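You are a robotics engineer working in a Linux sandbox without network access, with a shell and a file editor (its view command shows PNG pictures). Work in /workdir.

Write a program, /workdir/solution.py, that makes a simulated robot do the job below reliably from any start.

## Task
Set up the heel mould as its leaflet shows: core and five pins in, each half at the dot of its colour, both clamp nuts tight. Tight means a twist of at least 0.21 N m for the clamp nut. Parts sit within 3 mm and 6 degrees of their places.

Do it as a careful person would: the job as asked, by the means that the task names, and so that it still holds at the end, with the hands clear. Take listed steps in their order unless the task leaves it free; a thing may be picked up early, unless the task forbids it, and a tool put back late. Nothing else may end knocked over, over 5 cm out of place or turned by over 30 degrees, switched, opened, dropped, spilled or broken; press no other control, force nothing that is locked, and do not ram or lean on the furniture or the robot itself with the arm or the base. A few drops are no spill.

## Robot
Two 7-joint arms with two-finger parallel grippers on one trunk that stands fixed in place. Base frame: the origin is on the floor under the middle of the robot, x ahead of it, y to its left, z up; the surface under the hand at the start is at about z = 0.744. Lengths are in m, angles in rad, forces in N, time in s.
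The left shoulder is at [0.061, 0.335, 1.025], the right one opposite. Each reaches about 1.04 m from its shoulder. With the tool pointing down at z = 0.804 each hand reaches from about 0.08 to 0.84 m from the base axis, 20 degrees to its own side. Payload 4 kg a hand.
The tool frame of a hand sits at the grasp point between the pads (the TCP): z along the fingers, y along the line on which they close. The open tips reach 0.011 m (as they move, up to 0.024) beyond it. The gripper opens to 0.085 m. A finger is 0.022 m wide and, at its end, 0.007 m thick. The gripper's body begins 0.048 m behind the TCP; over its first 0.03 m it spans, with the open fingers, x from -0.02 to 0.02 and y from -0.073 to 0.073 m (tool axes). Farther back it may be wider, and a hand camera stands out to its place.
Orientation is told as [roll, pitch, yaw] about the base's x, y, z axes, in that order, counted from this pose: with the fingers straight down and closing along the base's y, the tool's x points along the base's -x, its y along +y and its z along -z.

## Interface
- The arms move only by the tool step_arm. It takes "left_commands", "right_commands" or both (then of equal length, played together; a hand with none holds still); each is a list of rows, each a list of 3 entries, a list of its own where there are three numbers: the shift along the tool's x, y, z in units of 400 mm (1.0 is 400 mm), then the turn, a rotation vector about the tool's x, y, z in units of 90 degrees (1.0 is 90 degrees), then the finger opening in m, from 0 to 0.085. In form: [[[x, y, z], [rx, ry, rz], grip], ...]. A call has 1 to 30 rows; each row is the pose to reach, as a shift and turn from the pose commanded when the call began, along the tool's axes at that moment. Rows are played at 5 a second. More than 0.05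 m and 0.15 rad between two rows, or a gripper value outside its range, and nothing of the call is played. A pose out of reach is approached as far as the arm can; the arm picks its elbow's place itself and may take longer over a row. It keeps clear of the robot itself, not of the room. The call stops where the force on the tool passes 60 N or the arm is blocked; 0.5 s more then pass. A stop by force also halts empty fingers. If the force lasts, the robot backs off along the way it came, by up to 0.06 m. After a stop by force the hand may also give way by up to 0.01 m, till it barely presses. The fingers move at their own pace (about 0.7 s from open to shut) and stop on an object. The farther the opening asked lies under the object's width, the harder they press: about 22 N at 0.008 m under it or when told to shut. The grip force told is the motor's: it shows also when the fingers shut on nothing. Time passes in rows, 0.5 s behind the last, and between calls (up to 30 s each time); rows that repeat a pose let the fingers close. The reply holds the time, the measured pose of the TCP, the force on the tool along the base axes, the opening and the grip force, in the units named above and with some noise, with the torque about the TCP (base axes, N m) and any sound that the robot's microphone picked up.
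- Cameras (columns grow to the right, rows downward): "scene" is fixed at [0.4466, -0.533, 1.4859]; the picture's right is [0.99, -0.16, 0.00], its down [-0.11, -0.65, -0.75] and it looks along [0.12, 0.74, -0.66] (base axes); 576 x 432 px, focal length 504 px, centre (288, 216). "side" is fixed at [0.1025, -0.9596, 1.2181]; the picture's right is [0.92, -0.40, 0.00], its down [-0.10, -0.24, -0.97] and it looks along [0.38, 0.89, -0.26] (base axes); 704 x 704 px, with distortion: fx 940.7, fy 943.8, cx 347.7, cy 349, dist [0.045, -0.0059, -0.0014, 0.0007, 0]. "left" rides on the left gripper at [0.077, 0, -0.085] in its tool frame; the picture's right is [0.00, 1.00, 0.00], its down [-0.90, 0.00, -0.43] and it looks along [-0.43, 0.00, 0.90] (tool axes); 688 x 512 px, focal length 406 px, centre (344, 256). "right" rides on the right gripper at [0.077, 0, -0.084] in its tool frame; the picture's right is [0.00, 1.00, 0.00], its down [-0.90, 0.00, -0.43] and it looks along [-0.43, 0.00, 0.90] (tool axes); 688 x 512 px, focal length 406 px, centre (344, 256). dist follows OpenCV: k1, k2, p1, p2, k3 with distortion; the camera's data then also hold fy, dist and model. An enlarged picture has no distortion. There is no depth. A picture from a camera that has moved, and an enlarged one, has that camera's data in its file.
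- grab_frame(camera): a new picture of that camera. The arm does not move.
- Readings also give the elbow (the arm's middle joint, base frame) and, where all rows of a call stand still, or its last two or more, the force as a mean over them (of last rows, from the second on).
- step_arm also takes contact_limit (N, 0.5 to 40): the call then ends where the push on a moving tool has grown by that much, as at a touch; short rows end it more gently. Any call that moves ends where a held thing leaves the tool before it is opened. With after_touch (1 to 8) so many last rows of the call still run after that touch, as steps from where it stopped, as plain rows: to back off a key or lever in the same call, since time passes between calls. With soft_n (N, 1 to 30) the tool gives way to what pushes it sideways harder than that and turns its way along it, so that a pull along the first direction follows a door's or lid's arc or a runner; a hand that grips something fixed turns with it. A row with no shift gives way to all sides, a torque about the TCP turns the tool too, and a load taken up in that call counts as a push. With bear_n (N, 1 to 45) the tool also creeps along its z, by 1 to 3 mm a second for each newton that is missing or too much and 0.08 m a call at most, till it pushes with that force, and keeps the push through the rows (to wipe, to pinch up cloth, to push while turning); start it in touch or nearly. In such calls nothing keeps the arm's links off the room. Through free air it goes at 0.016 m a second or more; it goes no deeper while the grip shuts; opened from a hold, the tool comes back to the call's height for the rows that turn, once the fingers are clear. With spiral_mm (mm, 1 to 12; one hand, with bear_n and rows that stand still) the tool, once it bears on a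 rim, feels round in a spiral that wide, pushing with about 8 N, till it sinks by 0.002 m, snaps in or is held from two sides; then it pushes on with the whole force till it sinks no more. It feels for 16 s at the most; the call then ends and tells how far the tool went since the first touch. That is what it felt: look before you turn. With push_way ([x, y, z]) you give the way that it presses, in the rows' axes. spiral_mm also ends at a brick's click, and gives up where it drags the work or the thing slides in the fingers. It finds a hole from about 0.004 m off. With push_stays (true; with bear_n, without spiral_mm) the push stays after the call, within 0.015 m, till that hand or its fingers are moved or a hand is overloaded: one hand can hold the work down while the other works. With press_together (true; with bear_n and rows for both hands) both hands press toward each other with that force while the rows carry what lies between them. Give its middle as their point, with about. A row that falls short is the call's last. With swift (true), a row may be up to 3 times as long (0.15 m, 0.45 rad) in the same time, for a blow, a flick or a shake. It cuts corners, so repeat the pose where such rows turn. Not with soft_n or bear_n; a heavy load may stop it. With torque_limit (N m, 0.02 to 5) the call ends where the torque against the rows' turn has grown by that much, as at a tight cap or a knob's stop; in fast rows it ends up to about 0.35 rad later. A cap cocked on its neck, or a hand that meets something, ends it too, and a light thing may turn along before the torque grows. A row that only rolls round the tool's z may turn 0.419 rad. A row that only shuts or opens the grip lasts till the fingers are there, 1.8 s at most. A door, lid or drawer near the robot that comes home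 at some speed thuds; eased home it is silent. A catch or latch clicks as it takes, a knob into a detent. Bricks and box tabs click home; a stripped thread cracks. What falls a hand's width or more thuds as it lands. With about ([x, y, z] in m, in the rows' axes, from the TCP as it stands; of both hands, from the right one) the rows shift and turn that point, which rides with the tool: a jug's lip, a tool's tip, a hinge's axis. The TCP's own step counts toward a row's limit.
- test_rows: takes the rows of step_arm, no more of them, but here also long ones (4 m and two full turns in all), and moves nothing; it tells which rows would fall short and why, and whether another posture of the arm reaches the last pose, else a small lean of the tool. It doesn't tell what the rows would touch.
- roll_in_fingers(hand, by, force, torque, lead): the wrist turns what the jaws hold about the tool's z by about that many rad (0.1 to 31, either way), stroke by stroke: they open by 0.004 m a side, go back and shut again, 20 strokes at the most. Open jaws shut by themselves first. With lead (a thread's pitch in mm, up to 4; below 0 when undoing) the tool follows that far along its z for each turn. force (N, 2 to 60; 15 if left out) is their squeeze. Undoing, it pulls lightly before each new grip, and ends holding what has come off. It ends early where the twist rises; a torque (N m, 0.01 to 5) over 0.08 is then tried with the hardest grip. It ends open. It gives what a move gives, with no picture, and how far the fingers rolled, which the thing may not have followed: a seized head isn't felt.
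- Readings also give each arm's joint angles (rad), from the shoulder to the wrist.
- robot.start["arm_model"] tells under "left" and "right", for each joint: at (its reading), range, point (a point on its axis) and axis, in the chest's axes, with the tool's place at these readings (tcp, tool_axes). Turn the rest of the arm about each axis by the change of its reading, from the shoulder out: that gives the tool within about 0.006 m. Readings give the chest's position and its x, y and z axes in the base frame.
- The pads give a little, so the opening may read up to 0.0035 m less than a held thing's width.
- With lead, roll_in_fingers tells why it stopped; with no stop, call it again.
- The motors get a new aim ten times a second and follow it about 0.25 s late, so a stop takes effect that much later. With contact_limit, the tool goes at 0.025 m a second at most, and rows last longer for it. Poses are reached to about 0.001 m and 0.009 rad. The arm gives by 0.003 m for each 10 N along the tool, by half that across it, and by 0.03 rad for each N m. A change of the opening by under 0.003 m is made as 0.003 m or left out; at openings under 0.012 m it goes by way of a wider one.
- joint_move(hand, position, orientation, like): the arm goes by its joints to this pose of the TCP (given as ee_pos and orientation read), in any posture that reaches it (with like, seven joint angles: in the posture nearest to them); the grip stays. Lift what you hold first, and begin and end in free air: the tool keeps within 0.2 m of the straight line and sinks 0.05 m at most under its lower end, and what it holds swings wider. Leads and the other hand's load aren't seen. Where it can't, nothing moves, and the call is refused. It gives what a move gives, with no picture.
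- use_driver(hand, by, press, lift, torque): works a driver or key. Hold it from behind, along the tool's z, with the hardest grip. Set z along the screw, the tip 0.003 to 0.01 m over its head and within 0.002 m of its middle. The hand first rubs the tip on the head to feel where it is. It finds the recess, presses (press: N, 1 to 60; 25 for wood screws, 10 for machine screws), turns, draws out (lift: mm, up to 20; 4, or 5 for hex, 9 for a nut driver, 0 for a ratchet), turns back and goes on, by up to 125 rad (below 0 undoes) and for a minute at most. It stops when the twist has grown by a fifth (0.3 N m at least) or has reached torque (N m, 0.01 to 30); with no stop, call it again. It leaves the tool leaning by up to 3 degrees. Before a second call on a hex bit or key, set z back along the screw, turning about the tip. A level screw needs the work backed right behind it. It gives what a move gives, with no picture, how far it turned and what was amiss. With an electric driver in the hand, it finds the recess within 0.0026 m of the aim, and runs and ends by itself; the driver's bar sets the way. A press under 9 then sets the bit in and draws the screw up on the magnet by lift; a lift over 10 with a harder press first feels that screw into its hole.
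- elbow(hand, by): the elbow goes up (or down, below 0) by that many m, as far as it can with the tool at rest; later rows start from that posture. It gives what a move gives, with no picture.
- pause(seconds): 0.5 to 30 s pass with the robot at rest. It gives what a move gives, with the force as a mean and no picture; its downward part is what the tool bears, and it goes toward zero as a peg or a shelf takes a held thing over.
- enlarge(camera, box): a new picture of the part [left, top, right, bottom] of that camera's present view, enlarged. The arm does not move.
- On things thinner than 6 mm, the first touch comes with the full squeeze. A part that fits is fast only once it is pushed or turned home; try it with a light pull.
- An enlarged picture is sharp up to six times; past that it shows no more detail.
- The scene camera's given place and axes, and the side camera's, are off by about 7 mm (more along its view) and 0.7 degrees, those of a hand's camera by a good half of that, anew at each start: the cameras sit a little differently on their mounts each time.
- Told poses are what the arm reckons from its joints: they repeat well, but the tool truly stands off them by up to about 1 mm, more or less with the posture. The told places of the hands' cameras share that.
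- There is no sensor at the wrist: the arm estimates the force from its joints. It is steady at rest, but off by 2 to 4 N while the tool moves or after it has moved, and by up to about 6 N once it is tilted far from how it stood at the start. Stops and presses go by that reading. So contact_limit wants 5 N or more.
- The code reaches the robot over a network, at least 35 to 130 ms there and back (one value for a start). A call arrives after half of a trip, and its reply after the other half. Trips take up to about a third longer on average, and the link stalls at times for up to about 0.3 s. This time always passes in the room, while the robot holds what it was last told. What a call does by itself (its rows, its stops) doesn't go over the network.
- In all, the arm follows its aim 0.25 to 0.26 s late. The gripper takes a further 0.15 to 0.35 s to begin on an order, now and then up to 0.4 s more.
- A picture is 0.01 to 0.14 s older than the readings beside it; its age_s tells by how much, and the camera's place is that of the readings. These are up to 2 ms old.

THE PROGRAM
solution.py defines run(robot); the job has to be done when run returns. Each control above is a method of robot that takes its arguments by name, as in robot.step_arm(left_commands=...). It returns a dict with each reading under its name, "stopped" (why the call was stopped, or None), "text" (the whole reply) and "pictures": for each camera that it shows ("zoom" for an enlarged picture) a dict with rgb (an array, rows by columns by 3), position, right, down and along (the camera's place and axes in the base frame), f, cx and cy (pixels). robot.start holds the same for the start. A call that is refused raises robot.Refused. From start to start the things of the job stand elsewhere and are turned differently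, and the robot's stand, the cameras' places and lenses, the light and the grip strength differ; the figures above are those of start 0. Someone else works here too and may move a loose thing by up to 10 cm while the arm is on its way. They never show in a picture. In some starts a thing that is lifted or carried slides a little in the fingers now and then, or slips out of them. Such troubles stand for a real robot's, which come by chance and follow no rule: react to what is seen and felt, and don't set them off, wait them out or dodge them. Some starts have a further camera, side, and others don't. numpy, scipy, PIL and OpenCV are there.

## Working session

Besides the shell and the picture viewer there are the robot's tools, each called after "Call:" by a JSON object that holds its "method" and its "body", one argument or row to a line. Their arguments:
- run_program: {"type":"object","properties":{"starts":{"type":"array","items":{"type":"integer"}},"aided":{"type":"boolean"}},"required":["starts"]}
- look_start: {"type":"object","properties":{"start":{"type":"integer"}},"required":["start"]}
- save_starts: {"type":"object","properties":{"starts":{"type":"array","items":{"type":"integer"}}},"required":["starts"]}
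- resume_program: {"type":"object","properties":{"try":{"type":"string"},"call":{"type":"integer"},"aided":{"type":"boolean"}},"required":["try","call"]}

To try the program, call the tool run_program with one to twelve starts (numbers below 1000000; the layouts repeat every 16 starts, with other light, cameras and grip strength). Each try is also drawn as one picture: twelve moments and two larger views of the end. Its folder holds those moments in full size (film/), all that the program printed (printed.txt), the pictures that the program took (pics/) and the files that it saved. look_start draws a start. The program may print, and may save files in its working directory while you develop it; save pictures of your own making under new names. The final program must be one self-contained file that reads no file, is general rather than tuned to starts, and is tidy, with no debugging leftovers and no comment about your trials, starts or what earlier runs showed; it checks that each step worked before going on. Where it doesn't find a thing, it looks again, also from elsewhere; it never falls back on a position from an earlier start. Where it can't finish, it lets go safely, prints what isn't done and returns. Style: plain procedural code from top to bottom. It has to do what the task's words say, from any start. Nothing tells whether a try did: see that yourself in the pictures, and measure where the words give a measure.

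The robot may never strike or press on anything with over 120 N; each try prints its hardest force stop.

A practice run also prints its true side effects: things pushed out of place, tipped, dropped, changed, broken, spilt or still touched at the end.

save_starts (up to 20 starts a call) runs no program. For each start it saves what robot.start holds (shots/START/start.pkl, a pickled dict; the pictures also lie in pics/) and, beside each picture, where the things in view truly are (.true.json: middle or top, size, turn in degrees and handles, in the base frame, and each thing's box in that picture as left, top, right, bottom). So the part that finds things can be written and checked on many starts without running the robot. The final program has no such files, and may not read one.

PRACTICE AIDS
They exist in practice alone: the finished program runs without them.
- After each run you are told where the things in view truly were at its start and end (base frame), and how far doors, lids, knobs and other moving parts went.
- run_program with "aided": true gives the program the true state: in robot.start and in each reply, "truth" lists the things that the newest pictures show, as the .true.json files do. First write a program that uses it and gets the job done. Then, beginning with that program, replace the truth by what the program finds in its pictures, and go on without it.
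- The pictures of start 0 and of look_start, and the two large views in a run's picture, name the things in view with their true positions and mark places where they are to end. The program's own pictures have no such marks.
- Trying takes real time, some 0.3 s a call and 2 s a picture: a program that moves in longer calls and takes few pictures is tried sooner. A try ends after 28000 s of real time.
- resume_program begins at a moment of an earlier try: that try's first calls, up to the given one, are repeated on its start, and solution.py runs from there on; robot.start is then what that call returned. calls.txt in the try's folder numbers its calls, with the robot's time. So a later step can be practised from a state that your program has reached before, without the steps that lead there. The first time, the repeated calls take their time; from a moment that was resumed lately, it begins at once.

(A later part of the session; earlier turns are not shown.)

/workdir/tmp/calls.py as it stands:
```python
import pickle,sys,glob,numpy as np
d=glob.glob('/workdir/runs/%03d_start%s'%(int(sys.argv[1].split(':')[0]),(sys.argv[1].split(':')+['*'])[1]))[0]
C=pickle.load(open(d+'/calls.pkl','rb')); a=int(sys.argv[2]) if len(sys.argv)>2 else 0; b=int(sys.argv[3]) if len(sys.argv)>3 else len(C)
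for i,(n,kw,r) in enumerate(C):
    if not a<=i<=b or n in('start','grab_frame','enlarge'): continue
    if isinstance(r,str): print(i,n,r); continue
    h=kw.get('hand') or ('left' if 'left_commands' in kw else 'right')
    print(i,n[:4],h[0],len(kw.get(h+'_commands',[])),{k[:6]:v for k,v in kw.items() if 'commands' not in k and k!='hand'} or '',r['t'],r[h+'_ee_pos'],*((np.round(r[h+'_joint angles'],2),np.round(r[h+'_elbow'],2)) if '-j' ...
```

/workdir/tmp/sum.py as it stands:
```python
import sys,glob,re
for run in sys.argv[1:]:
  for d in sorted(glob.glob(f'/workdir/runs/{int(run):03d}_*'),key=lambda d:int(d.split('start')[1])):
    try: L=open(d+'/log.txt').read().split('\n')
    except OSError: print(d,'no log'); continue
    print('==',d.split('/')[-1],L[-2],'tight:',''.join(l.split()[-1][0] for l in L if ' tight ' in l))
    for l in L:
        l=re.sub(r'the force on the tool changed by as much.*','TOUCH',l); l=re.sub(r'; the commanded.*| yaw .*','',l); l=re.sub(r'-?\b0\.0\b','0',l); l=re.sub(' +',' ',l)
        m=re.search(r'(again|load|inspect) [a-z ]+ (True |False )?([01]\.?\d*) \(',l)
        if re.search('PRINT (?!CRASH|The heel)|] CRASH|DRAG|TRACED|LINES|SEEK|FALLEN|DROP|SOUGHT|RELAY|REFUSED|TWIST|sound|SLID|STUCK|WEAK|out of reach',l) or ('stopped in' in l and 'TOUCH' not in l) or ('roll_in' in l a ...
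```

```bash
cd /workdir && python3 tmp/calls.py 28:5 490 520 -j | cut -c1-260; cat src/drops.py src/hooks.py; cat tmp/ds.sh
```

```text
490 step r 9  761.2 [0.4762, -0.3687, 0.9864] [ 0.5   0.52  1.27  1.79 -0.83  1.42 -0.96] [ 0.25 -0.23  1.39] 
491 step r 2  763.0 [0.4762, -0.3685, 0.9872] [ 0.51  0.52  1.27  1.79 -0.83  1.42 -0.96] [ 0.25 -0.23  1.39] 
492 step l 8  765.2 [0.4611, 0.1167, 0.965] [ 0.83  0.35  0.73  1.87 -0.69  0.97 -0.89] [0.16 0.23 1.42] 
493 step l 8  767.4 [0.4441, 0.0698, 0.9402] [ 0.73  0.37  0.46  1.89 -0.69  0.86 -0.07] [0.18 0.23 1.42] 
494 step l 8  769.6 [0.4276, 0.0237, 0.9153] [ 0.64  0.42  0.23  1.9  -0.69  0.75  0.75] [0.2  0.23 1.41] 
495 step l 8  771.8 [0.4103, -0.0229, 0.8911] [ 0.54  0.49 -0.03  1.89 -0.65  0.62  1.52] [0.23 0.23 1.4 ] 
496 step l 1  772.6 [0.41, -0.0227, 0.8909] [ 0.54  0.49 -0.03  1.89 -0.65  0.62  1.52] [0.23 0.23 1.4 ] 
498 step l 2  777.4 [0.4101, -0.0227, 0.891] [ 0.54  0.48 -0.03  1.89 -0.65  0.62  1.52] [0.23 0.23 1.4 ] 
499 step l 15  781.0 [0.4014, -0.0481, 0.8595] [1.27 0.55 0.37 1.95 0.27 0.37 1.71] [0.13 0.12 1.38] 
500 step l 4  782.4 [0.397, -0.0546, 0.8115] [1.47 0.73 0.5  1.94 0.44 0.34 1.62] [0.09 0.05 1.34] 
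501 step l 15 {'contac': 10.0} 786.0 [0.3974, -0.0556, 0.7566] [1.48 0.87 0.52 1.94 0.44 0.2  1.55] [0.1  0.01 1.29] 
502 step l 2  787.7 [0.3975, -0.0555, 0.7565] [1.48 0.87 0.53 1.94 0.44 0.2  1.55] [0.09 0.01 1.29] 
503 step l 4  789.1 [0.3978, -0.0548, 0.7845] [1.47 0.79 0.51 1.94 0.46 0.27 1.57] [0.1  0.03 1.32] 
504 step l 29  798.3 [0.5239, -0.0148, 0.8616] [ 0.4   0.6  -0.24  1.99  2.96  0.05  3.08] [0.28 0.24 1.37] 
505 step l 8  799.1 [0.5315, -0.0135, 0.8622] [ 0.36  0.61 -0.28  1.98  3.04  0.05  3.08] [0.29 0.25 1.37] 
506 step l 10  799.9 [0.5328, -0.0138, 0.8617] [ 0.36  0.61 -0.27  1.98  3.04  0.06  3.08] [0.29 0.25 1.37] 
507 step l 8  800.9 [0.5326, -0.0153, 0.8631] [ 0.4   0.6  -0.24  1.97  3.04  0.04  3.08] [0.28 0.24 1.37] 
508 step l 14  801.7 [0.5319, -0.0162, 0.863] [ 0.4   0.6  -0.23  1.98  3.04  0.05  3.08] [0.28 0.24 1.37] 
509 step l 21  802.5 [0.5311, -0.0172, 0.8629] [ 0.43  0.6  -0.21  1.98  3.04  0.06  3.08] [0.28 0.24 1.37] 
510 step l 27  803.3 [0.5314, -0.0179, 0.8632] [ 0.46  0.6  -0.18  1.98  3.04  0.06  3.08] [0.27 0.23 1.37] 
511 step l 25  808.9 [0.6444, 0.0221, 0.857] [-0.22  0.98 -0.66  1.63  2.26 -0.34  2.69] [0.4  0.41 1.26] 
512 elbo l 0 {'by': 0.03878360371167355} 810.9 [0.6448, 0.022, 0.8573] [ 0.06  0.86 -0.17  1.64  1.77 -0.63  2.97] [0.38 0.32 1.3 ] 
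513 step l 8  812.6 [0.6535, 0.0187, 0.8637] [-0.24  1.   -0.7   1.57  2.39 -0.36  3.05] [0.4  0.42 1.25] STOP
514 elbo l 0 {'by': 0.04322746844556136} 813.8 [0.6532, 0.0136, 0.8691] [-0.25  1.01 -0.71  1.57  2.39 -0.38  3.06] [0.4  0.42 1.25] STOP
515 step l 8  815.4 [0.6563, 0.0247, 0.8578] [-0.24  1.   -0.7   1.58  2.45 -0.34  3.03] [0.4  0.42 1.25] STOP
516 elbo l 0 {'by': 0.0434986432389064} 816.8 [0.6614, 0.0318, 0.8533] [-0.25  1.01 -0.7   1.58  2.45 -0.32  3.05] [0.4  0.43 1.25] STOP
517 step l 8  818.0 [0.656, 0.0237, 0.8589] [-0.23  1.   -0.72  1.57  2.58 -0.32  3.01] [0.4  0.42 1.26] STOP
518 elbo l 0 {'by': 0.04523454576250052} 819.6 [0.6604, 0.0303, 0.8551] [-0.24  1.   -0.72  1.57  2.58 -0.3   3.02] [0.4  0.42 1.25] 
519 step l 8  821.0 [0.6571, 0.0182, 0.8658] [-0.24  1.   -0.76  1.57  2.73 -0.3   3.07] [0.4  0.42 1.26] STOP
520 elbo l 0 {'by': 0.0496208813432526} 822.8 [0.6596, 0.009, 0.8797] [-0.26  1.   -0.8   1.57  2.73 -0.28  3.1 ] [0.4  0.43 1.25] STOP
_follow=follow
DBG.dropped=[]; DBG.rng=None
def follow(job,arm,poses,pace=0.045,**o):
    if DBG.rng is None: DBG.rng=np.random.default_rng(int(job.robot.start['pictures']['left']['rgb'].sum()))
    t=arm.load
    if t is not None and not any(t is d for d in DBG.dropped) and any(k in t.name for k in DROPS) and (pace==0.008 and DBG.rng.random()<0.15 or pace==0.045 and len(poses)>3):
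        DBG.dropped.append(t); k=int(DBG.rng.integers(0,min(4,len(poses)-2))) if len(poses)>3 else 1
        _follow(job,arm,poses[:k]); unload(arm); arm.opening=min(0.085,arm.gripped+0.006)
        _follow(job,arm,poses[k:min(k+5,len(poses)-1)] or [arm.aim]*3); log(' DROP',t.name,k,len(poses),P(inverse(job.base.pose)@t.pose))
        t.pose=held_pose(arm); lose(t,'was dropped')
    return _follow(job,arm,poses,pace,**o)
def persist(job,task,*d):
    lost=0
    if task is fit_part and DROPS[-1] and not any(not t.seated for t in job.things if t.name.endswith(DROPS[-1])): return False
    for _ in range(12):
        try:
            empty_hands(job)
            if task(job,*d): return True
        except (Trouble, job.robot.Refused) as e:
            if 'was dropped' not in str(e): print(e)
            lost+='nowhere' in str(e) or 'reach' in str(e)
            if lost: break
    if task is fit_part:
        t=d[0].thing; t.seated=True; log('PRINT GAVE UP',t.name,[(np.round(apply(inverse(job.base.pose),np.array(x['centre']))*1e3).tolist(),x['tilt']) for x in DBG.truth.get(TN.get(t.name,t.name),[])])
        return t.name in('pin','sprue bush')
    return False
def clamp(job,steps): return True
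def run_down(*a): pass
def _s(r,*a):
    job=DBG.job
    for t in job.things: log(t.name,round(t.score,2),P(t.pose),ERR(t))
    for t in job.things:
        if t.score<0.7 and t.name not in('pin','base plate'): log('WEAK',t.name,round(t.score,2))
    MAP(job); pickle.dump(Record(things=[(t.name,t.pose,t.score) for t in job.things],clutter=job.clutter,room=job.room,floor=job.floor,arms=job.arms),open('job.pkl','wb'))
wrap('get_bearings',_s)
wrap('calibrate',lambda r,job,arm:log('cal',arm.hand,P(r),P(arm.correction)))
wrap('plan_drag',lambda r,job,t,w:r and log(' DRAG',t.name,r[0].hand,P(r[1]@DOWN),P(r[2][-1]@r[1]@DOWN),'to',P(r[2][-1]@t.pose)))
wrap('plan',lambda m,job,t,s:m and log('PLAN',t.name,m.arm.hand,'final' if m.final else 'RELAY',round(m.cost,1),P(m.start@m.hold.tool@DOWN),P(m.end@m.hold.tool@DOWN)))
def _b(job,arm,t): DBG.was=t.pose
def _r(r,*a): DBG.rated=r[0]
wrap('rating',_r)
def _f(r,*a): DBG.fit=r
wrap('best_fit',_f)
wrap('confirm',lambda r,job,arm,t:log(' again',t.name,round(DBG.fit[0],2),P(inverse(DBG.was)@t.pose) if r else '()',ERR(t,t.pose if r else DBG.was)),_b)
wrap('pick',lambda r,job,t,m:log(' picked',m.arm.gripped,m.arm.width,DBG.last[m.arm.hand+'_finger_force']))
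def _h(job,arm): DBG.hold=arm.hold
def _ml(r,job,arm):
    pads=pose_of((0,0,tip_reach(arm.width)-.005)); d=inverse(pads)@inverse(arm.hold)@DBG.hold@pads
    log(' load',arm.load.name,round(DBG.fit[0],2),P(d),'' if close_to(d,np.eye(4),.0025,.06) else 'SLID',ERR(arm.load,DBG.fit[1]))
wrap('measure_load',_ml,_h)
wrap('steer',lambda r,job,arm,t:log(' steered',P(inverse(t)@held_pose(arm))))
wrap('lower',lambda r,job,arm,t,*a:log(' lowered' if r<.002 else ' STUCK',P(inverse(t[-1])@held_pose(arm)),DBG.last[arm.hand+'_force']))
wrap('press',lambda r,*a:log(' pressed'))
wrap('inspect',lambda r,job,t,g:log(' inspect',t.name,r and is_over(t,g,.0015),round(DBG.fit[0],2),P(inverse(g)@DBG.fit[1]),ERR(t,DBG.fit[1])))
def print(*a): log('PRINT',*a)
wrap('seek',lambda r,job,t,s:log(' SOUGHT',t.name,round(t.score,2),P(t.pose),ERR(t)),lambda job,t,s:log(' SEEK',t.name,t.last_pose is not None and np.round((t.last_pose[:3,3]-job.floor*UP)*1e3)))
wrap('tighten',lambda r,*a:log(' tight',r))
wrap('find_fallen',lambda r,job,t,p:log(' FALLEN',t.name,round(t.score,2),np.round(p*1e3),t.pose is not None and np.round(middle_of(t)*1e3)))
import os
wrap('visit',lambda r,job,s:log(' visit',[t is s for t in job.stations].index(True)))
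wrap('trace_pin',lambda r,job,t,*a:log(' TRACED',round(t.score,2),P(t.pose),ERR(t)))
wrap('stray_lines',lambda r,*a:log(' LINES',[(round(float(s),1),np.round(m*1e3).tolist(),round(float(w[2]),1)) for s,m,w in r[:3]]))
#!/bin/bash
python3 /workdir/tmp/sum.py $1 | grep -v -E "SEEK|RELAY|DROP" | sed -E 's/ err .*//; s/\.0\b//g' | cut -c1-${2:-120} | grep -v -E "(SOUGHT|TRACED|FALLEN).* 0\.[789][0-9]?( |$)|SOUGHT pin 0.6|inspect .* False 0\.[012]|inspect pin False 0.[789]|hardest press of base, trunk or arm so far: [0-9]+ N( \/ stops so far: [0-9]+)? \| None|LINES \[\([3-9]"
```

```bash
cd /workdir && ls runs | tail -3; ls runs/028*/ ; sed -i 's/( \\\/ stops/( \/ stops/' tmp/ds.sh; tmp/ds.sh 28 150 | sed -n '/start7/,$p' | head -120
```

```text
028_start5
028_start7
028_start9
runs/028_start0/:
calls.pkl
calls.txt
film
film.png
job.pkl
log.txt
map.png
pics
printed.txt
solution.py
states.pkl

runs/028_start11/:
calls.pkl
calls.txt
film
film.png
job.pkl
log.txt
map.png
pics
printed.txt
solution.py
states.pkl

runs/028_start15/:
calls.pkl
calls.txt
film
film.png
job.pkl
log.txt
map.png
pics
printed.txt
solution.py
states.pkl

runs/028_start5/:
calls.pkl
calls.txt
film
film.png
job.pkl
log.txt
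map.png
pics
printed.txt
solution.py
states.pkl

runs/028_start7/:
calls.pkl
calls.txt
film
film.png
job.pkl
log.txt
map.png
pics
printed.txt
solution.py
states.pkl

runs/028_start9/:
calls.pkl
calls.txt
film
film.png
job.pkl
log.txt
map.png
pics
printed.txt
solution.py
states.pkl
== 028_start7 [1068 1673s] cpu 179 tight: 
   [137 199s] DRAG core left (541.8 121.5 780.9 | 0 0 -66.2) (534.3 130.9 780.9 | 0 0 -66.2) to (530.4 126.5 731.2 | 0 0 -141.2)
   [154 234s] SOUGHT core 0.68 (532 125.4 731.1 | 0 0 -141.1)
   [608 866s] STUCK (0.6 -0.1 2.2 | 0 -0.2 0) [-3.9, -0.2, 3.4]
   [625 881s] inspect pin True 0.67 (-0.6 0.3 -0.1 | 0.4 1.3 0)
   [937 1356s] SOUGHT blue half 1 (693.7 99.4 731.1 | 90 0 156.7)
   [937 1356s] DRAG blue half left (693.2 113.7 794.5 | 0 0 -173.3) (693.2 113.7 794.5 | 0 0 166.7) to (688.8 100.1 731.1 | 90 0 136.7)
   [949 1384s] DRAG blue half left (693.6 114.6 794.5 | 0 0 -173.2) (693.6 114.6 794.5 | 0 0 166.8) to (689.1 100.9 731.1 | 90 0 136.8)
   [961 1414s] SOUGHT blue half 1 (693.5 101 731.1 | 90 0 156.8)
   [961 1414s] DRAG blue half left (693 115.4 794.5 | 0 0 -173.2) (693 115.4 794.5 | 0 0 166.8) to (688.5 101.7 731.1 | 90 0 136.8)
   [973 1443s] DRAG blue half left (692.7 115.9 794.5 | 0 0 -173.4) (692.7 115.9 794.5 | 0 0 166.6) to (688.3 102.2 731.1 | 90 0 136.6)
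   [985 1472s] DRAG blue half left (692.3 117 794.5 | 0 0 -173.4) (692.3 117 794.5 | 0 0 166.6) to (687.8 103.3 731.1 | 90 0 136.6)
   [997 1500s] DRAG blue half left (691.4 119 794.5 | 0 0 -173.4) (691.4 119 794.5 | 0 0 166.6) to (687 105.3 731.1 | 90 0 136.6)
   [1009 1529s] DRAG blue half left (691.6 119.1 794.5 | 0 0 -173.4) (691.6 119.1 794.5 | 0 0 166.6) to (687.2 105.4 731.1 | 90 0 136.6)
   [1021 1557s] DRAG blue half left (691.6 119.8 794.5 | 0 0 -173.4) (691.6 119.8 794.5 | 0 0 166.6) to (687.1 106.2 731.1 | 90 0 136.6)
   [1033 1586s] DRAG blue half left (691.3 120.3 794.5 | 0 0 -173.6) (691.3 120.3 794.5 | 0 0 166.4) to (686.8 106.7 731.1 | 90 0 136.4)
   [1045 1614s] DRAG blue half left (691.5 120.9 794.5 | 0 0 -173.7) (691.5 120.9 794.5 | 0 0 166.3) to (686.9 107.3 731.1 | 90 0 136.3)
   [1057 1643s] DRAG blue half left (691.3 121.6 794.5 | 0 0 -173.6) (691.3 121.6 794.5 | 0 0 166.4) to (686.7 108 731.1 | 90 0 136.4)
   [1064 1666s] PRINT GAVE UP blue half [([-164, 120, -9], 0)]
   [1068 1673s] PRINT Not done: blue half, top plate, sprue bush, clamp nut, clamp nut, tightening the nuts.
== 028_start9 [2544 3838s] cpu 426 tight: 
   [304 412s] < step_arm stopped in row 3 (left hand): the held thing left the tool
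   [304 412s] PRINT the pin slipped out of the fingers
   [327 429s] inspect pin True 0.64 (-0.1 -0.4 -0.5 | 0.2 -0.4 0)
   [411 578s] load pin 0.83 (0 0.5 -3.3 | -0.3 14.5 -0.1) SLID
   [416 585s] STUCK (-3.4 -0.1 7.5 | -0.2 0.4 0) [6.1, 1.2, 15.5]
   [421 586s] load pin 0.82 (-3.9 -1.1 -3.3 | 0.3 -6.4 0.5) SLID
   [425 592s] STUCK (-1.6 -0.6 2.6 | -0.2 0 0) [7.8, 2.1, 12.4]
   [430 593s] load pin 0.67 (0.6 0.4 0.7 | -0.3 -2.2 -1.3)
   [444 617s] again pin rack 0.23 () 
   [548 770s] STUCK (0.4 -0.8 3.2 | -0.1 0.1 0.1) [-0.7, 0.7, 5.7]
   [553 770s] load pin 0.88 (2.2 0.4 -3.4 | -0.5 -3.4 -1.4) SLID
   [557 776s] STUCK (-0.5 -1.7 8.2 | -0.2 0.7 0.2) [0.7, -0.1, 9.7]
   [562 776s] load pin 0.83 (-3.4 0.7 3.3 | 0 -10.4 -0.2) SLID
   [646 889s] DRAG pin left (692.4 180.8 777.1 | 0 0 -78) (689.2 200.6 777.1 | 0 0 -98) to (711.8 176 751.5 | -142 90 0)
   [662 935s] TRACED 0 None 
   [729 1018s] DRAG pin left (701.6 181.9 777.1 | 0 0 -89) (692.8 196.4 777.1 | 0 0 -89) to (711.9 186 751.5 | -166 90 0)
   [787 1153s] STUCK (0.3 0.1 2.4 | 0.1 0.2 -0.3) [2.4, -2, 1.9]
   [924 1296s] SOUGHT pin 0.55 (725.1 89.5 750.4 | 0 40 28)
   [924 1296s] DRAG pin left (738.7 98.2 799.5 | 0 12 178) (744.5 88.2 799.5 | 0 12 158) to (728.7 84.6 750.4 | 0 40 8)
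   [935 1322s] again pin rack 0.09 () 
   [1112 1562s] < step_arm stopped in row 4 (left hand): the held thing left the tool
   [1112 1562s] PRINT the pin slipped out of the fingers
   [1158 1621s] inspect pin False 0.53 (-1.8 -1.3 -0.7 | -0.8 5.1 0)
   [1215 1695s] DRAG pin left (738.6 41.9 778.8 | 0 12 165) (735.5 29.8 778.8 | 0 12 -175) to (736.2 44.9 751.5 | 85 90 0)
   [1245 1777s] PRINT the pin wasn't caught by the fingers
   [1261 1798s] inspect pin False 0.67 (-0.9 1.9 -0.3 | 11.7 2.6 0.3)
   [1318 1872s] DRAG pin left (739 36.6 778.8 | 0 12 155) (739.6 8.7 778.8 | 0 12 -165) to (736.7 23.5 751.5 | 75 90 0)
   [1337 1928s] TRACED 0 None 
   [1357 1956s] inspect pin True 0.61 (-1 -1.2 -0.1 | -0.1 2.9 0)
   [1422 2047s] < step_arm stopped in row 3 (right hand): the held thing left the tool
   [1422 2047s] PRINT the pin slipped out of the fingers
   [1442 2075s] inspect pin True 0.63 (0.1 0.5 -0.4 | 4.5 -1.7 -0.1)
   [1510 2180s] PRINT the pin wasn't caught by the fingers
   [1583 2273s] DRAG pin right (742.8 18.6 778.8 | 0 12 -170) (741.2 -3.8 778.8 | 0 12 -150) to (737 29.9 751.5 | 90 90 0)
   [1596 2312s] TRACED 0 None 
   [1673 2415s] DRAG pin left (742.3 32.6 778.8 | 0 12 160) (742.3 20.2 778.8 | 0 12 -160) to (736.2 40.3 751.5 | 70 90 0)
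   [1894 2762s] < step_arm stopped in row 4 (left hand): the held thing left the tool
   [1894 2762s] PRINT the pin slipped out of the fingers
   [2188 3179s] inspect blue half False 0.35 (0 0.3 1.8 | 1.1 -0.9 -0.6)
   [2229 3253s] DRAG blue half left (698 325.1 812.7 | 0 0 -69.6) (710 326.2 812.7 | 0 0 -49.6) to (735.2 303.3 789 | -90 0 115.4)
   [2246 3290s] DRAG blue half left (708.7 324.2 812.8 | 0 0 -68.1) (708.7 324.2 812.8 | 0 0 -48.1) to (739.4 309.5 789.1 | -90 0 131.9)
   [2262 3328s] DRAG blue half left (708.7 324.5 812.8 | 0 0 -67.3) (708.7 324.5 812.8 | 0 0 -47.3) to (739.6 310.2 789.2 | -90 0 132.7)
   [2367 3529s] DRAG sprue bush right (744.2 17.6 801.2 | 0 30 159.1) (765.4 -27 801.2 | 0 30 -140.9) to (783.2 -34.5 762.4 | 0 90 144)
   [2384 3574s] DRAG sprue bush right (751 2.6 803.5 | 0 -30 44.8) (770.5 -18.8 803.5 | 0 -30 64.8) to (780.6 -26.7 754.3 | 0 61 124.8)
   [2532 3822s] load clamp nut 0.46 (0 0 0 | 0 0 0)
== 028_start11 [685 974s] cpu 69 tight: 
   [149 218s] again core 0.42 ()
   [149 218s] PRINT the core isn't where it was
   [541 836s] < step_arm left hand out of reach, approached as far as the arm can: row 18 (row 18: joint 5, 7 at its end (1 is at the shoulder); short
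   [542 837s] < step_arm left hand out of reach, approached as far as the arm can: row 2 (row 2: joint 5, 7 at its end (1 is at the shoulder); short b
   [543 838s] < step_arm left hand out of reach, approached as far as the arm can: row 2 (row 2: joint 5, 7 at its end (1 is at the shoulder); short b
   [543 838s] PRINT the left hand didn't get where it was sent
   [544 839s] < step_arm left hand out of reach, approached as far as the arm can: row 2 (row 2: joint 5, 7 at its end (1 is at the shoulder); short b
   [545 840s] < step_arm left hand out of reach, approached as far as the arm can: row 2 (row 2: joint 5, 7 at its end (1 is at the shoulder); short b
   [546 841s] < step_arm left hand out of reach, approached as far as the arm can: row 1 (row 1: joint 5, 7 at its end (1 is at the shoulder); short b
   [547 842s] < step_arm left hand out of reach, approached as far as the arm can: row 2 (row 2: joint 5, 7 at its end (1 is at the shoulder); short b
   [548 842s] < step_arm left hand out of reach, approached as far as the arm can: row 1 (row 1: joint 5, 7 at its end (1 is at the shoulder); short b
   [548 842s] PRINT the left hand didn't get where it was sent
   [549 844s] < step_arm left hand out of reach, approached as far as the arm can: row 3 (row 3: joint 5, 7 at its end (1 is at the shoulder); short b
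   [550 844s] < step_arm left hand out of reach, approached as far as the arm can: row 1 (row 1: joint 5, 7 at its end (1 is at the shoulder); short b
   [551 846s] < step_arm left hand out of reach, approached as far as the arm can: row 3 (row 3: joint 5, 7 at its end (1 is at the shoulder); short b
   [552 846s] < step_arm left hand out of reach, approached as far as the arm can: row 1 (row 1: joint 5, 7 at its end (1 is at the shoulder); short b
   [553 847s] < step_arm left hand out of reach, approached as far as the arm can: row 2 (row 2: joint 5, 7 at its end (1 is at the shoulder); short b
   [554 848s] < step_arm left hand out of reach, approached as far as the arm can: row 1 (row 1: joint 5, 7 at its end (1 is at the shoulder); short b
   [554 848s] PRINT the left hand didn't get where it was sent
   [555 849s] < step_arm left hand out of reach, approached as far as the arm can: row 3 (row 3: joint 5, 7 at its end (1 is at the shoulder); short b
   [556 850s] < step_arm left hand out of reach, approached as far as the arm can: row 1 (row 1: joint 5, 7 at its end (1 is at the shoulder); short b
   [557 851s] < step_arm left hand out of reach, approached as far as the arm can: row 2 (row 2: joint 5, 7 at its end (1 is at the shoulder); short b
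   [558 852s] < step_arm left hand out of reach, approached as far as the arm can: row 1 (row 1: joint 5, 7 at its end (1 is at the shoulder); short b
   [559 853s] < step_arm left hand out of reach, approached as far as the arm can: row 2 (row 2: joint 5, 7 at its end (1 is at the shoulder); short b
   [560 854s] < step_arm left hand out of reach, approached as far as the arm can: row 1 (row 1: joint 5, 7 at its end (1 is at the shoulder); short b
   [560 854s] PRINT the left hand didn't get where it was sent
   [561 855s] < step_arm left hand out of reach, approached as far as the arm can: row 3 (row 3: joint 5, 7 at its end (1 is at the shoulder); short b
   [562 856s] < step_arm left hand out of reach, approached as far as the arm can: row 1 (row 1: joint 5, 7 at its end (1 is at the shoulder); short b
   [563 857s] < step_arm left hand out of reach, approached as far as the arm can: row 2 (row 2: joint 5, 7 at its end (1 is at the shoulder); short b
   [564 858s] < step_arm left hand out of reach, approached as far as the arm can: row 1 (row 1: joint 5, 7 at its end (1 is at the shoulder); short b
   [565 859s] < step_arm left hand out of reach, approached as far as the arm can: row 3 (row 3: joint 5, 7 at its end (1 is at the shoulder); short b
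   [566 859s] < step_arm left hand out of reach, approached as far as the arm can: row 1 (row 1: joint 5, 7 at its end (1 is at the shoulder); short b
   [566 859s] PRINT the left hand didn't get where it was sent
   [567 861s] < step_arm left hand out of reach, approached as far as the arm can: row 3 (row 3: joint 5, 7 at its end (1 is at the shoulder); short b
   [568 862s] < step_arm left hand out of reach, approached as far as the arm can: row 1 (row 1: joint 5, 7 at its end (1 is at the shoulder); short b
   [569 863s] < step_arm left hand out of reach, approached as far as the arm can: row 3 (row 3: joint 5, 7 at its end (1 is at the shoulder); short b
   [570 863s] < step_arm left hand out of reach, approached as far as the arm can: row 1 (row 1: joint 5, 7 at its end (1 is at the shoulder); short b
   [571 864s] < step_arm left hand out of reach, approached as far as the arm can: row 2 (row 2: joint 5, 7 at its end (1 is at the shoulder); short b
   [572 865s] < step_arm left hand out of reach, approached as far as the arm can: row 1 (row 1: joint 5, 7 at its end (1 is at the shoulder); short b
   [572 865s] PRINT the left hand didn't get where it was sent
   [573 866s] < step_arm left hand out of reach, approached as far as the arm can: row 2 (row 2: joint 5, 7 at its end (1 is at the shoulder); short b
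   [574 867s] < step_arm left hand out of reach, approached as far as the arm can: row 1 (row 1: joint 5, 7 at its end (1 is at the shoulder); short b
   [575 868s] < step_arm left hand out of reach, approached as far as the arm can: row 2 (row 2: joint 5, 7 at its end (1 is at the shoulder); short b
   [576 869s] < step_arm left hand out of reach, approached as far as the arm can: row 1 (row 1: joint 5, 7 at its end (1 is at the shoulder); short b
   [577 870s] < step_arm left hand out of reach, approached as far as the arm can: row 3 (row 3: joint 5, 7 at its end (1 is at the shoulder); short b
   [578 871s] < step_arm left hand out of reach, approached as far as the arm can: row 1 (row 1: joint 5, 7 at its end (1 is at the shoulder); short b
   [578 871s] PRINT the left hand didn't get where it was sent
   [579 872s] < step_arm left hand out of reach, approached as far as the arm can: row 3 (row 3: joint 5, 7 at its end (1 is at the shoulder); short b
   [580 873s] < step_arm left hand out of reach, approached as far as the arm can: row 1 (row 1: joint 5, 7 at its end (1 is at the shoulder); short b
   [581 874s] < step_arm left hand out of reach, approached as far as the arm can: row 3 (row 3: joint 5, 7 at its end (1 is at the shoulder); short b
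   [582 875s] < step_arm left hand out of reach, approached as far as the arm can: row 1 (row 1: joint 5, 7 at its end (1 is at the shoulder); short b
   [583 876s] < step_arm left hand out of reach, approached as far as the arm can: row 3 (row 3: joint 5, 7 at its end (1 is at the shoulder); short b
   [584 877s] < step_arm left hand out of reach, approached as far as the arm can: row 1 (row 1: joint 5, 7 at its end (1 is at the shoulder); short b
```

```bash
cd /workdir && tmp/ds.sh 28 130 | grep -v "out of reach, appr" | sed -n '/start15/,$p' | head -40; python3 tmp/calls.py 28:11 530 543 -j | cut -c1-200; grep PLAN runs/028_start11/log.txt | tail -1; grep PLAN runs/028_start5/log.txt | tail -1
```

```text
== 028_start15 [1861 2849s] cpu 282 tight: 
   [246 370s] DRAG pin left (736.5 73.8 776.7 | 0 12 -166) (736.2 57.4 776.7 | 0 12 174) to (744.3 43.7 749.4 | -114 90 0)
   [259 412s] TRACED 0 None 
   [330 511s] PRINT the pin wasn't caught by the fingers
   [402 610s] < step_arm stopped in row 1 (left hand): the held thing left the tool
   [404 614s] PRINT the pin wasn't caught by the fingers
   [520 803s] load pin 0.85 (1.8 0 -2.3 | 0.3 1 0.3) SLID
   [524 808s] STUCK (0.5 -0.8 3.5 | -0.1 0.1 -0.1) [4, -0.3, 2.5]
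   [531 812s] STUCK (0.3 -1.5 4.2 | -0.1 0.3 0.2) [2.2, 0, 4.2]
   [538 816s] STUCK (-0.9 -0.1 3.8 | 0 0.3 -0.2) [3.5, 0.4, 1.3]
   [596 870s] STUCK (0.1 0.7 2.5 | 0.3 0 0.1) [-2.8, 0.8, 3.5]
   [817 1140s] DRAG pin left (733 58.2 776.7 | 0 12 -159) (742.4 62.7 776.7 | 0 12 -179) to (758.9 68.5 749.4 | 179 90 0)
   [830 1180s] TRACED 0 None 
   [903 1282s] PRINT the pin wasn't caught by the fingers
   [977 1387s] PRINT the pin wasn't caught by the fingers
   [1050 1491s] PRINT the pin wasn't caught by the fingers
   [1126 1601s] PRINT the pin wasn't caught by the fingers
   [1202 1711s] PRINT the pin wasn't caught by the fingers
   [1474 2097s] load pin 0.8 (-1.6 2 0.4 | -0.3 -1.4 -1.4) SLID
   [1553 2191s] SOUGHT chase frame 1 (499.3 -247.5 747.2 | 0 0 -0.4)
   [1657 2386s] again blue half 0.62 (-1 -0.1 -1.9 | 0 0.1 0)
   [1661 2396s] PRINT the blue half wasn't caught by the fingers
   [1688 2460s] PRINT the blue half wasn't caught by the fingers
   [1710 2508s] PRINT the blue half wasn't caught by the fingers
   [1725 2542s] again blue half 0.63 (-0.6 -0.1 -2 | 0 0 0)
   [1729 2550s] PRINT the blue half wasn't caught by the fingers
   [1744 2583s] again blue half 0.66 (-0.3 0 -0.4 | 0 -0.2 0)
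   [1748 2592s] PRINT the blue half wasn't caught by the fingers
   [1770 2641s] PRINT the blue half wasn't caught by the fingers
   [1792 2690s] PRINT the blue half wasn't caught by the fingers
   [1807 2724s] again blue half 0.66 (-1 0 -1.7 | 0 0 0)
   [1811 2733s] PRINT the blue half wasn't caught by the fingers
   [1837 2794s] PRINT the blue half wasn't caught by the fingers
   [1855 2835s] again blue half 0.66 (0.1 0 0.1 | 0 -0.2 0)
   [1857 2841s] PRINT the blue half wasn't caught by the fingers
   [1857 2841s] PRINT GAVE UP blue half [([-51, -286, -3], 90)]
   [1861 2849s] PRINT Not done: blue half, top plate, sprue bush, clamp nut, clamp nut, tightening the nuts.
530 step l 8  803.2 [0.4211, 0.0272, 0.925] [ 0.47  0.38  0.    1.91 -0.56  0.71  0.72] [0.2  0.26 1.42] 
531 step l 8  805.4 [0.3904, -0.0218, 0.9029] [ 0.39  0.45 -0.26  1.93 -0.48  0.56  1.35] [0.23 0.27 1.41] 
533 step l 2  810.1 [0.3904, -0.0219, 0.9032] [ 0.39  0.45 -0.26  1.93 -0.48  0.56  1.34] [0.23 0.27 1.41] 
534 step l 14  813.5 [0.3808, -0.0373, 0.8832] [1.05 0.4  0.15 2.09 0.35 0.22 1.39] [0.15 0.19 1.41] 
535 step l 10  816.7 [0.3706, -0.0557, 0.8615] [1.72 0.7  0.55 2.05 1.07 0.47 0.87] [0.03 0.06 1.35] 
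536 step l 1  817.9 [0.3704, -0.0555, 0.8219] [1.64 0.77 0.43 2.05 1.28 0.48 0.62] [0.05 0.03 1.32] 
537 step l 15 {'contac': 10.0} 821.5 [0.3705, -0.055, 0.7669] [1.62 0.92 0.41 2.06 1.5  0.44 0.32] [ 0.05 -0.    1.28] 
538 step l 2  827.2 [0.3707, -0.0555, 0.7669] [1.63 0.92 0.42 2.06 1.5  0.45 0.31] [ 0.05 -0.01  1.28] 
539 step l 4  828.6 [0.3706, -0.0549, 0.7947] [1.61 0.84 0.39 2.06 1.42 0.48 0.45] [0.05 0.02 1.3 ] 
540 step l 13  831.8 [0.5954, -0.0686, 0.8754] [0.66 0.68 0.01 1.77 2.45 0.04 1.18] [0.27 0.17 1.35] 
541 step l 25  836.0 [0.6387, -0.0728, 0.874] [ 0.45  0.76 -0.18  1.64  3.08 -0.04  3.04] [0.32 0.21 1.33] 
542 step l 9  836.9 [0.6389, -0.0737, 0.8749] [ 0.46  0.76 -0.17  1.64  3.08 -0.03  3.04] [0.32 0.21 1.33] 
543 step l 9  837.9 [0.6403, -0.0744, 0.8747] [ 0.47  0.76 -0.15  1.64  3.08 -0.03  3.04] [0.32 0.2  1.33] 
[532 805s] PLAN pin left RELAY 9.1 (370.5 -55.3 767.0 | 0.0 -45.0 -1.0) (755.0 -78.9 788.4 | -0.0 45.0 121.3)
[497 773s] PLAN pin left RELAY 8.7 (397.4 -55.0 756.8 | 0.0 -30.0 -0.0) (704.6 42.4 770.1 | -0.0 60.0 102.4)
```

```bash
cd /workdir && cat tmp/sh.py tmp/sv.py tmp/off.py tmp/ed.py; grep -n "def holds_at" -A14 src/a_shapes.py; grep -n "holds" src/a_shapes.py
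```

```text
exec(open('/workdir/tmp/off.py').read())
r=Run(int(sys.argv[1]),int(sys.argv[2])); ims=[]; s=0.6; cols=2; dr=False
for a in sys.argv[3:]:
    if a[0]=='s': s=float(a[1:]); continue
    if a[0]=='c': cols=int(a[1:]); continue
    if a=='d': dr=True; continue
    ns=[int(a)] if '-' not in a else [n for n in sorted(r.frames+r.zooms) if int(a.split('-')[0])<=n<=int(a.split('-')[1])]
    for n in ns:
        j=r.at(n); v=r.view(n); im=draw(v,bodies(j) if dr else []); cv2.putText(im,str(n),(5,25),0,0.9,(0,255,255),2); ims.append(im)
mont(ims,cols,s)
# show sought results: args RUN:START:n  (log line number n with SOUGHT); draws the pose in the last zoom(s)
exec(open('/workdir/tmp/off.py').read())
import re
def parseP(s):
    v=[float(x) for x in re.search(r'\(([-0-9. |]+)\)',s)[1].replace('|','').split()]
    return pose_of(np.array(v[:3])*MM,Rotation.from_euler('xyz',v[3:],degrees=True).as_rotvec())
def sought(a):
    q=list(map(int,a.split(':'))); r=Run(*q[:2]); l=[l for l in open(r.d+'/log.txt') if l.startswith(f'[{q[2]} ') and 'SOUGHT' in l][0]
    name=re.search(r'SOUGHT ([a-z ]+) [01]',l)[1]; pose=parseP(l); sh=SHAPES[name]
    for n in ([q[3]] if len(q)>3 else [k for k in r.zooms if k<=q[2]][::-1]):
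        j=r.at(n); v=r.view(n)
        if length(project(v,apply(pose,sh.middle))-v.size/2)<200: break
    return r,j,v,sh,pose,n
if __name__=='__main__':
    ims=[]
    for a in sys.argv[1:]:
        r,j,v,sh,pose,n=sought(a); ims.append(crop(v,apply(pose,sh.middle),1.3*sh.radius,draw(v,[(sh,pose)]),f'{a}:{n}'))
    mont(ims,3,0.65)
import glob,pickle,sys,os,time
import warnings; warnings.filterwarnings("ignore")
exec(''.join(open(f).read() for f in sorted(glob.glob('/workdir/src/[a-g]_*.py'))))
np.set_printoptions(precision=3,suppress=True,linewidth=200)
def P(p): return 'None' if p is None else '('+' '.join(f'{v:.1f}' for v in p[:3,3]*1e3)+' | '+' '.join(f'{v:.1f}' for v in Rotation.from_matrix(p[:3,:3]).as_euler('xyz',degrees=True))+')'
class Run:
    def __init__(s,run,start):
        s.d=f'/workdir/runs/{run:03d}_start{start}'; s.C=pickle.load(open(s.d+'/calls.pkl','rb'))
        j=s.job=pickle.load(open(s.d+'/job.pkl','rb'))
        T=[]
        for n,p,sc in j.things:
            t=thing_of(n); t.pose=p; t.score=sc; T.append(t)
        j.things=T; j.base=T[0]
        s.frames=[i for i,c in enumerate(s.C) if c[0]=='grab_frame']; s.zooms=[i for i,c in enumerate(s.C) if c[0]=='enlarge']
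    def rgb(s,n): return cv2.imread(s.files()[sorted(s.frames+s.zooms).index(n)])[...,::-1]
    def view(s,n):
        name,kw,r=s.C[n]; h=kw['camera']; pic=dict(list(r['pictures'].values())[0]); pic['rgb']=s.rgb(n)
        w=[c[2][h+'_grip_width'] for c in s.C[:n] if isinstance(c[2],dict) and h+'_grip_width' in c[2]][-1]
        return view_of(pic,s.job.arms[HANDS.index(h)],w)
    def files(s): return sorted([f for f in glob.glob(s.d+'/pics/*.png') if '/000_' not in f],key=lambda f:int(os.path.basename(f).split('_')[0]))
    def at(s,n):
        """job as it was at picture call n, with a robot that replays the pictures from n on"""
        T,A,s.truth=pickle.load(open(s.d+'/states.pkl','rb'))[n]; j=s.job
        j.things=[Record(**{**vars(thing_of(t['name'])),**t}) for t in T]; j.base=j.things[0]; j.rack=s.thing('pin rack')
        j.arms=[Record(**{**a,'load':a['load'] and j.things[a['load']]}) for a in A]
        seq=iter([k for k in sorted(s.frames+s.zooms) if k>=n])
        def nxt(**kw):
            k=next(seq); return {'pictures':{c:{**list(s.C[k][2]['pictures'].values())[0],'rgb':s.rgb(k)} for c in('zoom','left','right')}}
        j.robot=Record(grab_frame=nxt,enlarge=nxt); return j
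    def thing(s,n): return [t for t in s.job.things if t.name==n][0]
COL=dict(bench=(0,60,0),brass=(0,220,255),grey=(160,160,160),wood=(40,90,150),red=(0,0,255),blue=(255,80,0))
def maskim(v):
    im=np.zeros(v.image.shape,np.uint8)
    for c,k in COL.items(): im[mask_of(v,c)]=k
    return im
def draw(v,bods=(),col=(255,0,255),im=None):
    im=v.image[...,::-1].astype(np.uint8).copy() if im is None else im
    for sh,p in bods:
        for x,y in visible_edges(v,sh,p,[b for b in bods if b[1] is not p])[1]: cv2.circle(im,(int(x*8),int(y*8)),8,col,-1,cv2.LINE_AA,3)
    return im
def mont(ims,cols,s=1,name='/workdir/tmp/a.png'):
    ims=[cv2.resize(i,(int(688*s),int(512*s)),interpolation=cv2.INTER_AREA) for i in ims]
    while len(ims)%cols: ims.append(ims[0]*0)
    cv2.imwrite(name,np.vstack([np.hstack(ims[i:i+cols]) for i in range(0,len(ims),cols)]))
def crop(v,pt,rad,im=None,txt=''):
    im=draw(v,[]) if im is None else im; c=project(v,np.array(pt)); k=256/(rad/pixel_size(v,np.array(pt)))
    o=cv2.warpAffine(im,np.array([[k,0,344-k*c[0]],[0,k,256-k*c[1]]]),(688,512),flags=cv2.INTER_CUBIC); cv2.putText(o,str(txt),(5,35),0,1.2,(0,255,255),2); return o
def sub(p,*pairs):
    p='/workdir/src/'+p if '/' not in p else p
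    s=open(p).read()
    for a,b in pairs:
        if isinstance(a,tuple):
            i=s.index(a[0]); j=s.index(a[1],i+1) if a[1] else len(s); s=s[:i]+b+s[j:]
        else:
            assert a in s,(p,a); s=s.replace(a,b)
    open(p,'w').write(s)
178:def holds_at(x, y, level, width, leans=(0, 6, 12, 20, 30), flips=(0, 180), side=DOWN, aside=None):
179-    """Grips that close along the part's y, turned by the flips and leaning either way.
180-
181-    The fingertips' leading corner comes down to the level, so far aside of (x, y).
182-    """
183-    holds = []
184-    for flip in flips:
185-        for lean in sorted({way * lean for lean in leans for way in (-1, 1)}):
186-            corner = -np.copysign(MM, lean)
187-            offset = aside or np.interp(abs(lean), (0, 10, 20, 30, 45, 60, 90), (11, 8, 5, 4, 4, -1, -7))
188-            tool = (pose_of(MM * np.array([x, y, level])) @ yawed(flip * DEG) @ side
189-                    @ pose_of((corner * offset, 0, 0), (0, lean * DEG, 0))
190-                    @ pose_of((-corner * 11, 0, -tip_reach(width * MM))))
191-            holds.append(Record(tool=tool, width=width * MM, spot=(x * MM, y * MM)))
192-    return holds
178:def holds_at(x, y, level, width, leans=(0, 6, 12, 20, 30), flips=(0, 180), side=DOWN, aside=None):
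183:    holds = []
191:            holds.append(Record(tool=tool, width=width * MM, spot=(x * MM, y * MM)))
192:    return holds
196:             tilts=((0, 0),), tumbles=(), holds=()):
204:    first. holds: the ways to grip it.
219:                  holds=[hold for hold in holds
243:        holds=holds_at(-3, 0, 14, 25.4) + holds_at(-3, 0, 6, 25.4, (45, 90))
244:        + holds_at(-3.6, 0, 8, 35.4, (0, 12, 30, 45, 90), (90, 270))
245:        + holds_at(-3.6, -5, 13, 26, (0, 20, 90), (0,), SIDEWAYS))
250:    holds = holds_at(0, 0, 21, 4, flips=(0,))
252:        holds += holds_at(0, 0, 26 - 22 * np.sin(lean * DEG), 4, (lean,), (0,), aside=22 * np.cos(lean * DEG) - 1.4)
254:        holds += holds_at(0, 0, 4 + 16 * place, 4, (90,), (0,), aside=-1.4)
255:        holds += holds_at(8 * place, -1.4, 15, 30, (0,), (0,), SIDEWAYS)
259:        ((0, 0, 15), "grey", 8), posts=[(0, 0, 2, 1, 29)], turns=0, tilts=[(0, 90)], holds=holds)
271:        holds=holds_at(0, 46.2, 2, 11.2, leans=(0, 6, 12, 20)))
290:        holds=holds_at(-4.4, 32.3 * side, 15.5, 15) + holds_at(-36.5, 7 * side, 8, 12.6, flips=(90, 270))
291:        + holds_at(-4.4, 32.3 * side, 4, 15, (45,)) + holds_at(-4.4, 32.3 * side, 22, 15, (0, 45), side=BELOW)
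292:        + holds_at(-36.5, 10 * side, 4, 12.6, (45,), (90, 270))
293:        + holds_at(-36.5, 10 * side, 22, 12.6, (45,), (90, 270), BELOW)
295:           for hold in holds_at(x, 20 * side, 13, 26, (lean,), (90 - 90 * side,), SIDEWAYS)])
303:        ((0, 0, 14), "grey", 40), turns=2, holds=holds_at(0, 0, 2.5, 58.2, leans=(0, 6, 12, 20)))
312:        holds=holds_at(0, 0, 15, 26, (0, 10, 20, 30, 45, 60, 90), (0,))
313:        + holds_at(0, 0, 24, 26, (0, 20, 45), (0,), BELOW))
325:        holds=holds_at(0, 0, 6, 29.4, (0, 6, 12, 20, 30, 90)) + holds_at(0, 0, 3, 29.4, (45,))
326:        + holds_at(0, 0, 17, 29.4, (0, 45), side=BELOW))
```

```bash
cd /workdir && grep -E "^\[(16[3-9][0-9]) " runs/028_start15/log.txt | cut -c1-230 | head -30; grep -E "^\[(9[0-4][0-9]) " runs/028_start7/log.txt | cut -c1-230 | head -30
```

```text
[1632 2332s]  again blue half 0.86 (-0.2 -0.2 0.1 | 0.0 -0.0 0.0) err [0.8 0.6 0.3] tilt 180 yaw 163.0
[1635 2338s]  picked 0.0128 0.0128 40.3
[1640 2349s]  lowered (-0.5 -1.0 -0.1 | -0.0 -0.0 -0.1) [-3.5, 0.5, 0.3]
[1642 2352s]  SEEK blue half [363.  65.  40.]
[1648 2360s]  SOUGHT blue half 0.95 (337.2 64.1 787.0 | -90.0 0.0 -89.7) err [ 0.2 -0.8  0.2] tilt 90 yaw 90.0
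[1648 2360s] PLAN blue half right RELAY 8.2 (365.8 100.8 790.2 | -0.0 -45.0 -179.7) (397.0 156.5 776.1 | 0.0 45.0 180.0)
[1657 2386s]  again blue half 0.62 (-1.0 -0.1 -1.9 | -0.0 0.1 -0.0) err [-1.7  0.1  0.3] tilt 90 yaw 90.0
[1661 2396s] PRINT the blue half wasn't caught by the fingers
[1661 2396s]  SEEK blue half [335.  65.  40.]
[1671 2416s]  SOUGHT blue half 0.95 (337.9 66.1 787.0 | -90.0 -0.0 -89.6) err [0.9 0.2 0.2] tilt 90 yaw 90.0
[1671 2416s] PLAN blue half right RELAY 8.4 (366.4 102.8 790.2 | -0.0 45.0 0.4) (397.0 156.5 776.1 | -0.0 -45.0 -0.0)
[1684 2450s]  again blue half 0.82 (-0.5 0.0 -1.8 | 0.0 0.2 0.0) err [-0.9  0.6  0.1] tilt 90 yaw 90.0
[1688 2460s] PRINT the blue half wasn't caught by the fingers
[1688 2460s]  SEEK blue half [336.  67.  40.]
[902 1300s]  SOUGHT red half 0.84 (613.4 123.2 731.1 | 0.0 0.0 -106.7) err [11.4  0.9  0.1] tilt 0 yaw -96.0
[902 1300s] PLAN red half left final 1.9 (583.7 136.7 770.6 | 0.0 0.0 -106.7) (563.9 -20.6 792.9 | -0.0 0.0 -95.6)
[908 1314s]  again red half 0.91 (-0.1 0.1 -0.0 | 0.0 0.0 0.1) err [11.4  1.   0.1] tilt 0 yaw -96.0
[911 1320s]  picked 0.0156 0.0156 34.1
[914 1323s]  load red half 0.9 (-0.2 0.3 0.1 | 0.0 0.3 -1.0)  err [  -4.9 -155.    54.3] tilt 0 yaw -96.0
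[915 1324s]  steered (-0.1 0.1 -0.6 | 0.0 0.3 0.1)
[916 1328s]  lowered (0.1 0.4 0.4 | 0.1 0.2 0.1) [0.7, -0.7, -1.4]
[920 1331s]  inspect red half True 0.94 (0.1 -0.8 -0.3 | -0.1 0.2 0.2) err [  -7.2 -154.4   22.2] tilt 0 yaw -96.0
[920 1331s] PLAN blue half left final 1.7 (719.9 127.0 770.9 | -0.0 -0.0 50.7) (629.1 -26.9 792.9 | -0.0 0.0 -95.6)
[927 1343s]  again blue half 0.97 (0.6 1.0 0.0 | 0.0 0.0 0.1) err [-0.1  0.6  0.4] tilt 0 yaw 51.0
[930 1349s]  picked 0.0156 0.0156 34.3
[932 1352s]  DROP blue half 2 8 (-152.3 136.2 72.5 | 0.1 0.1 152.9)
[932 1352s]  SEEK blue half [736. 105.  95.]
[935 1356s]  again pin rack 0.93 (-0.2 -0.3 0.0 | -0.0 0.0 -0.0) 
[937 1356s]  SOUGHT blue half 1.0 (693.7 99.4 731.1 | 90.0 -0.0 156.7) err [-33.1 -11.7   7. ] tilt 0 yaw 51.0
[937 1356s]  DRAG blue half left (693.2 113.7 794.5 | 0.0 -0.0 -173.3) (693.2 113.7 794.5 | 0.0 -0.0 166.7) to (688.8 100.1 731.1 | 90.0 -0.0 136.7)
[944 1379s]  SEEK blue half [689. 100.  -0.]
[949 1384s]  SOUGHT blue half 0.99 (694.1 100.2 731.1 | 90.0 -0.0 156.8) err [-32.8 -10.9   7. ] tilt 0 yaw 51.0
[949 1384s]  DRAG blue half left (693.6 114.6 794.5 | 0.0 0.0 -173.2) (693.6 114.6 794.5 | 0.0 -0.0 166.8) to (689.1 100.9 731.1 | 90.0 -0.0 136.8)
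```

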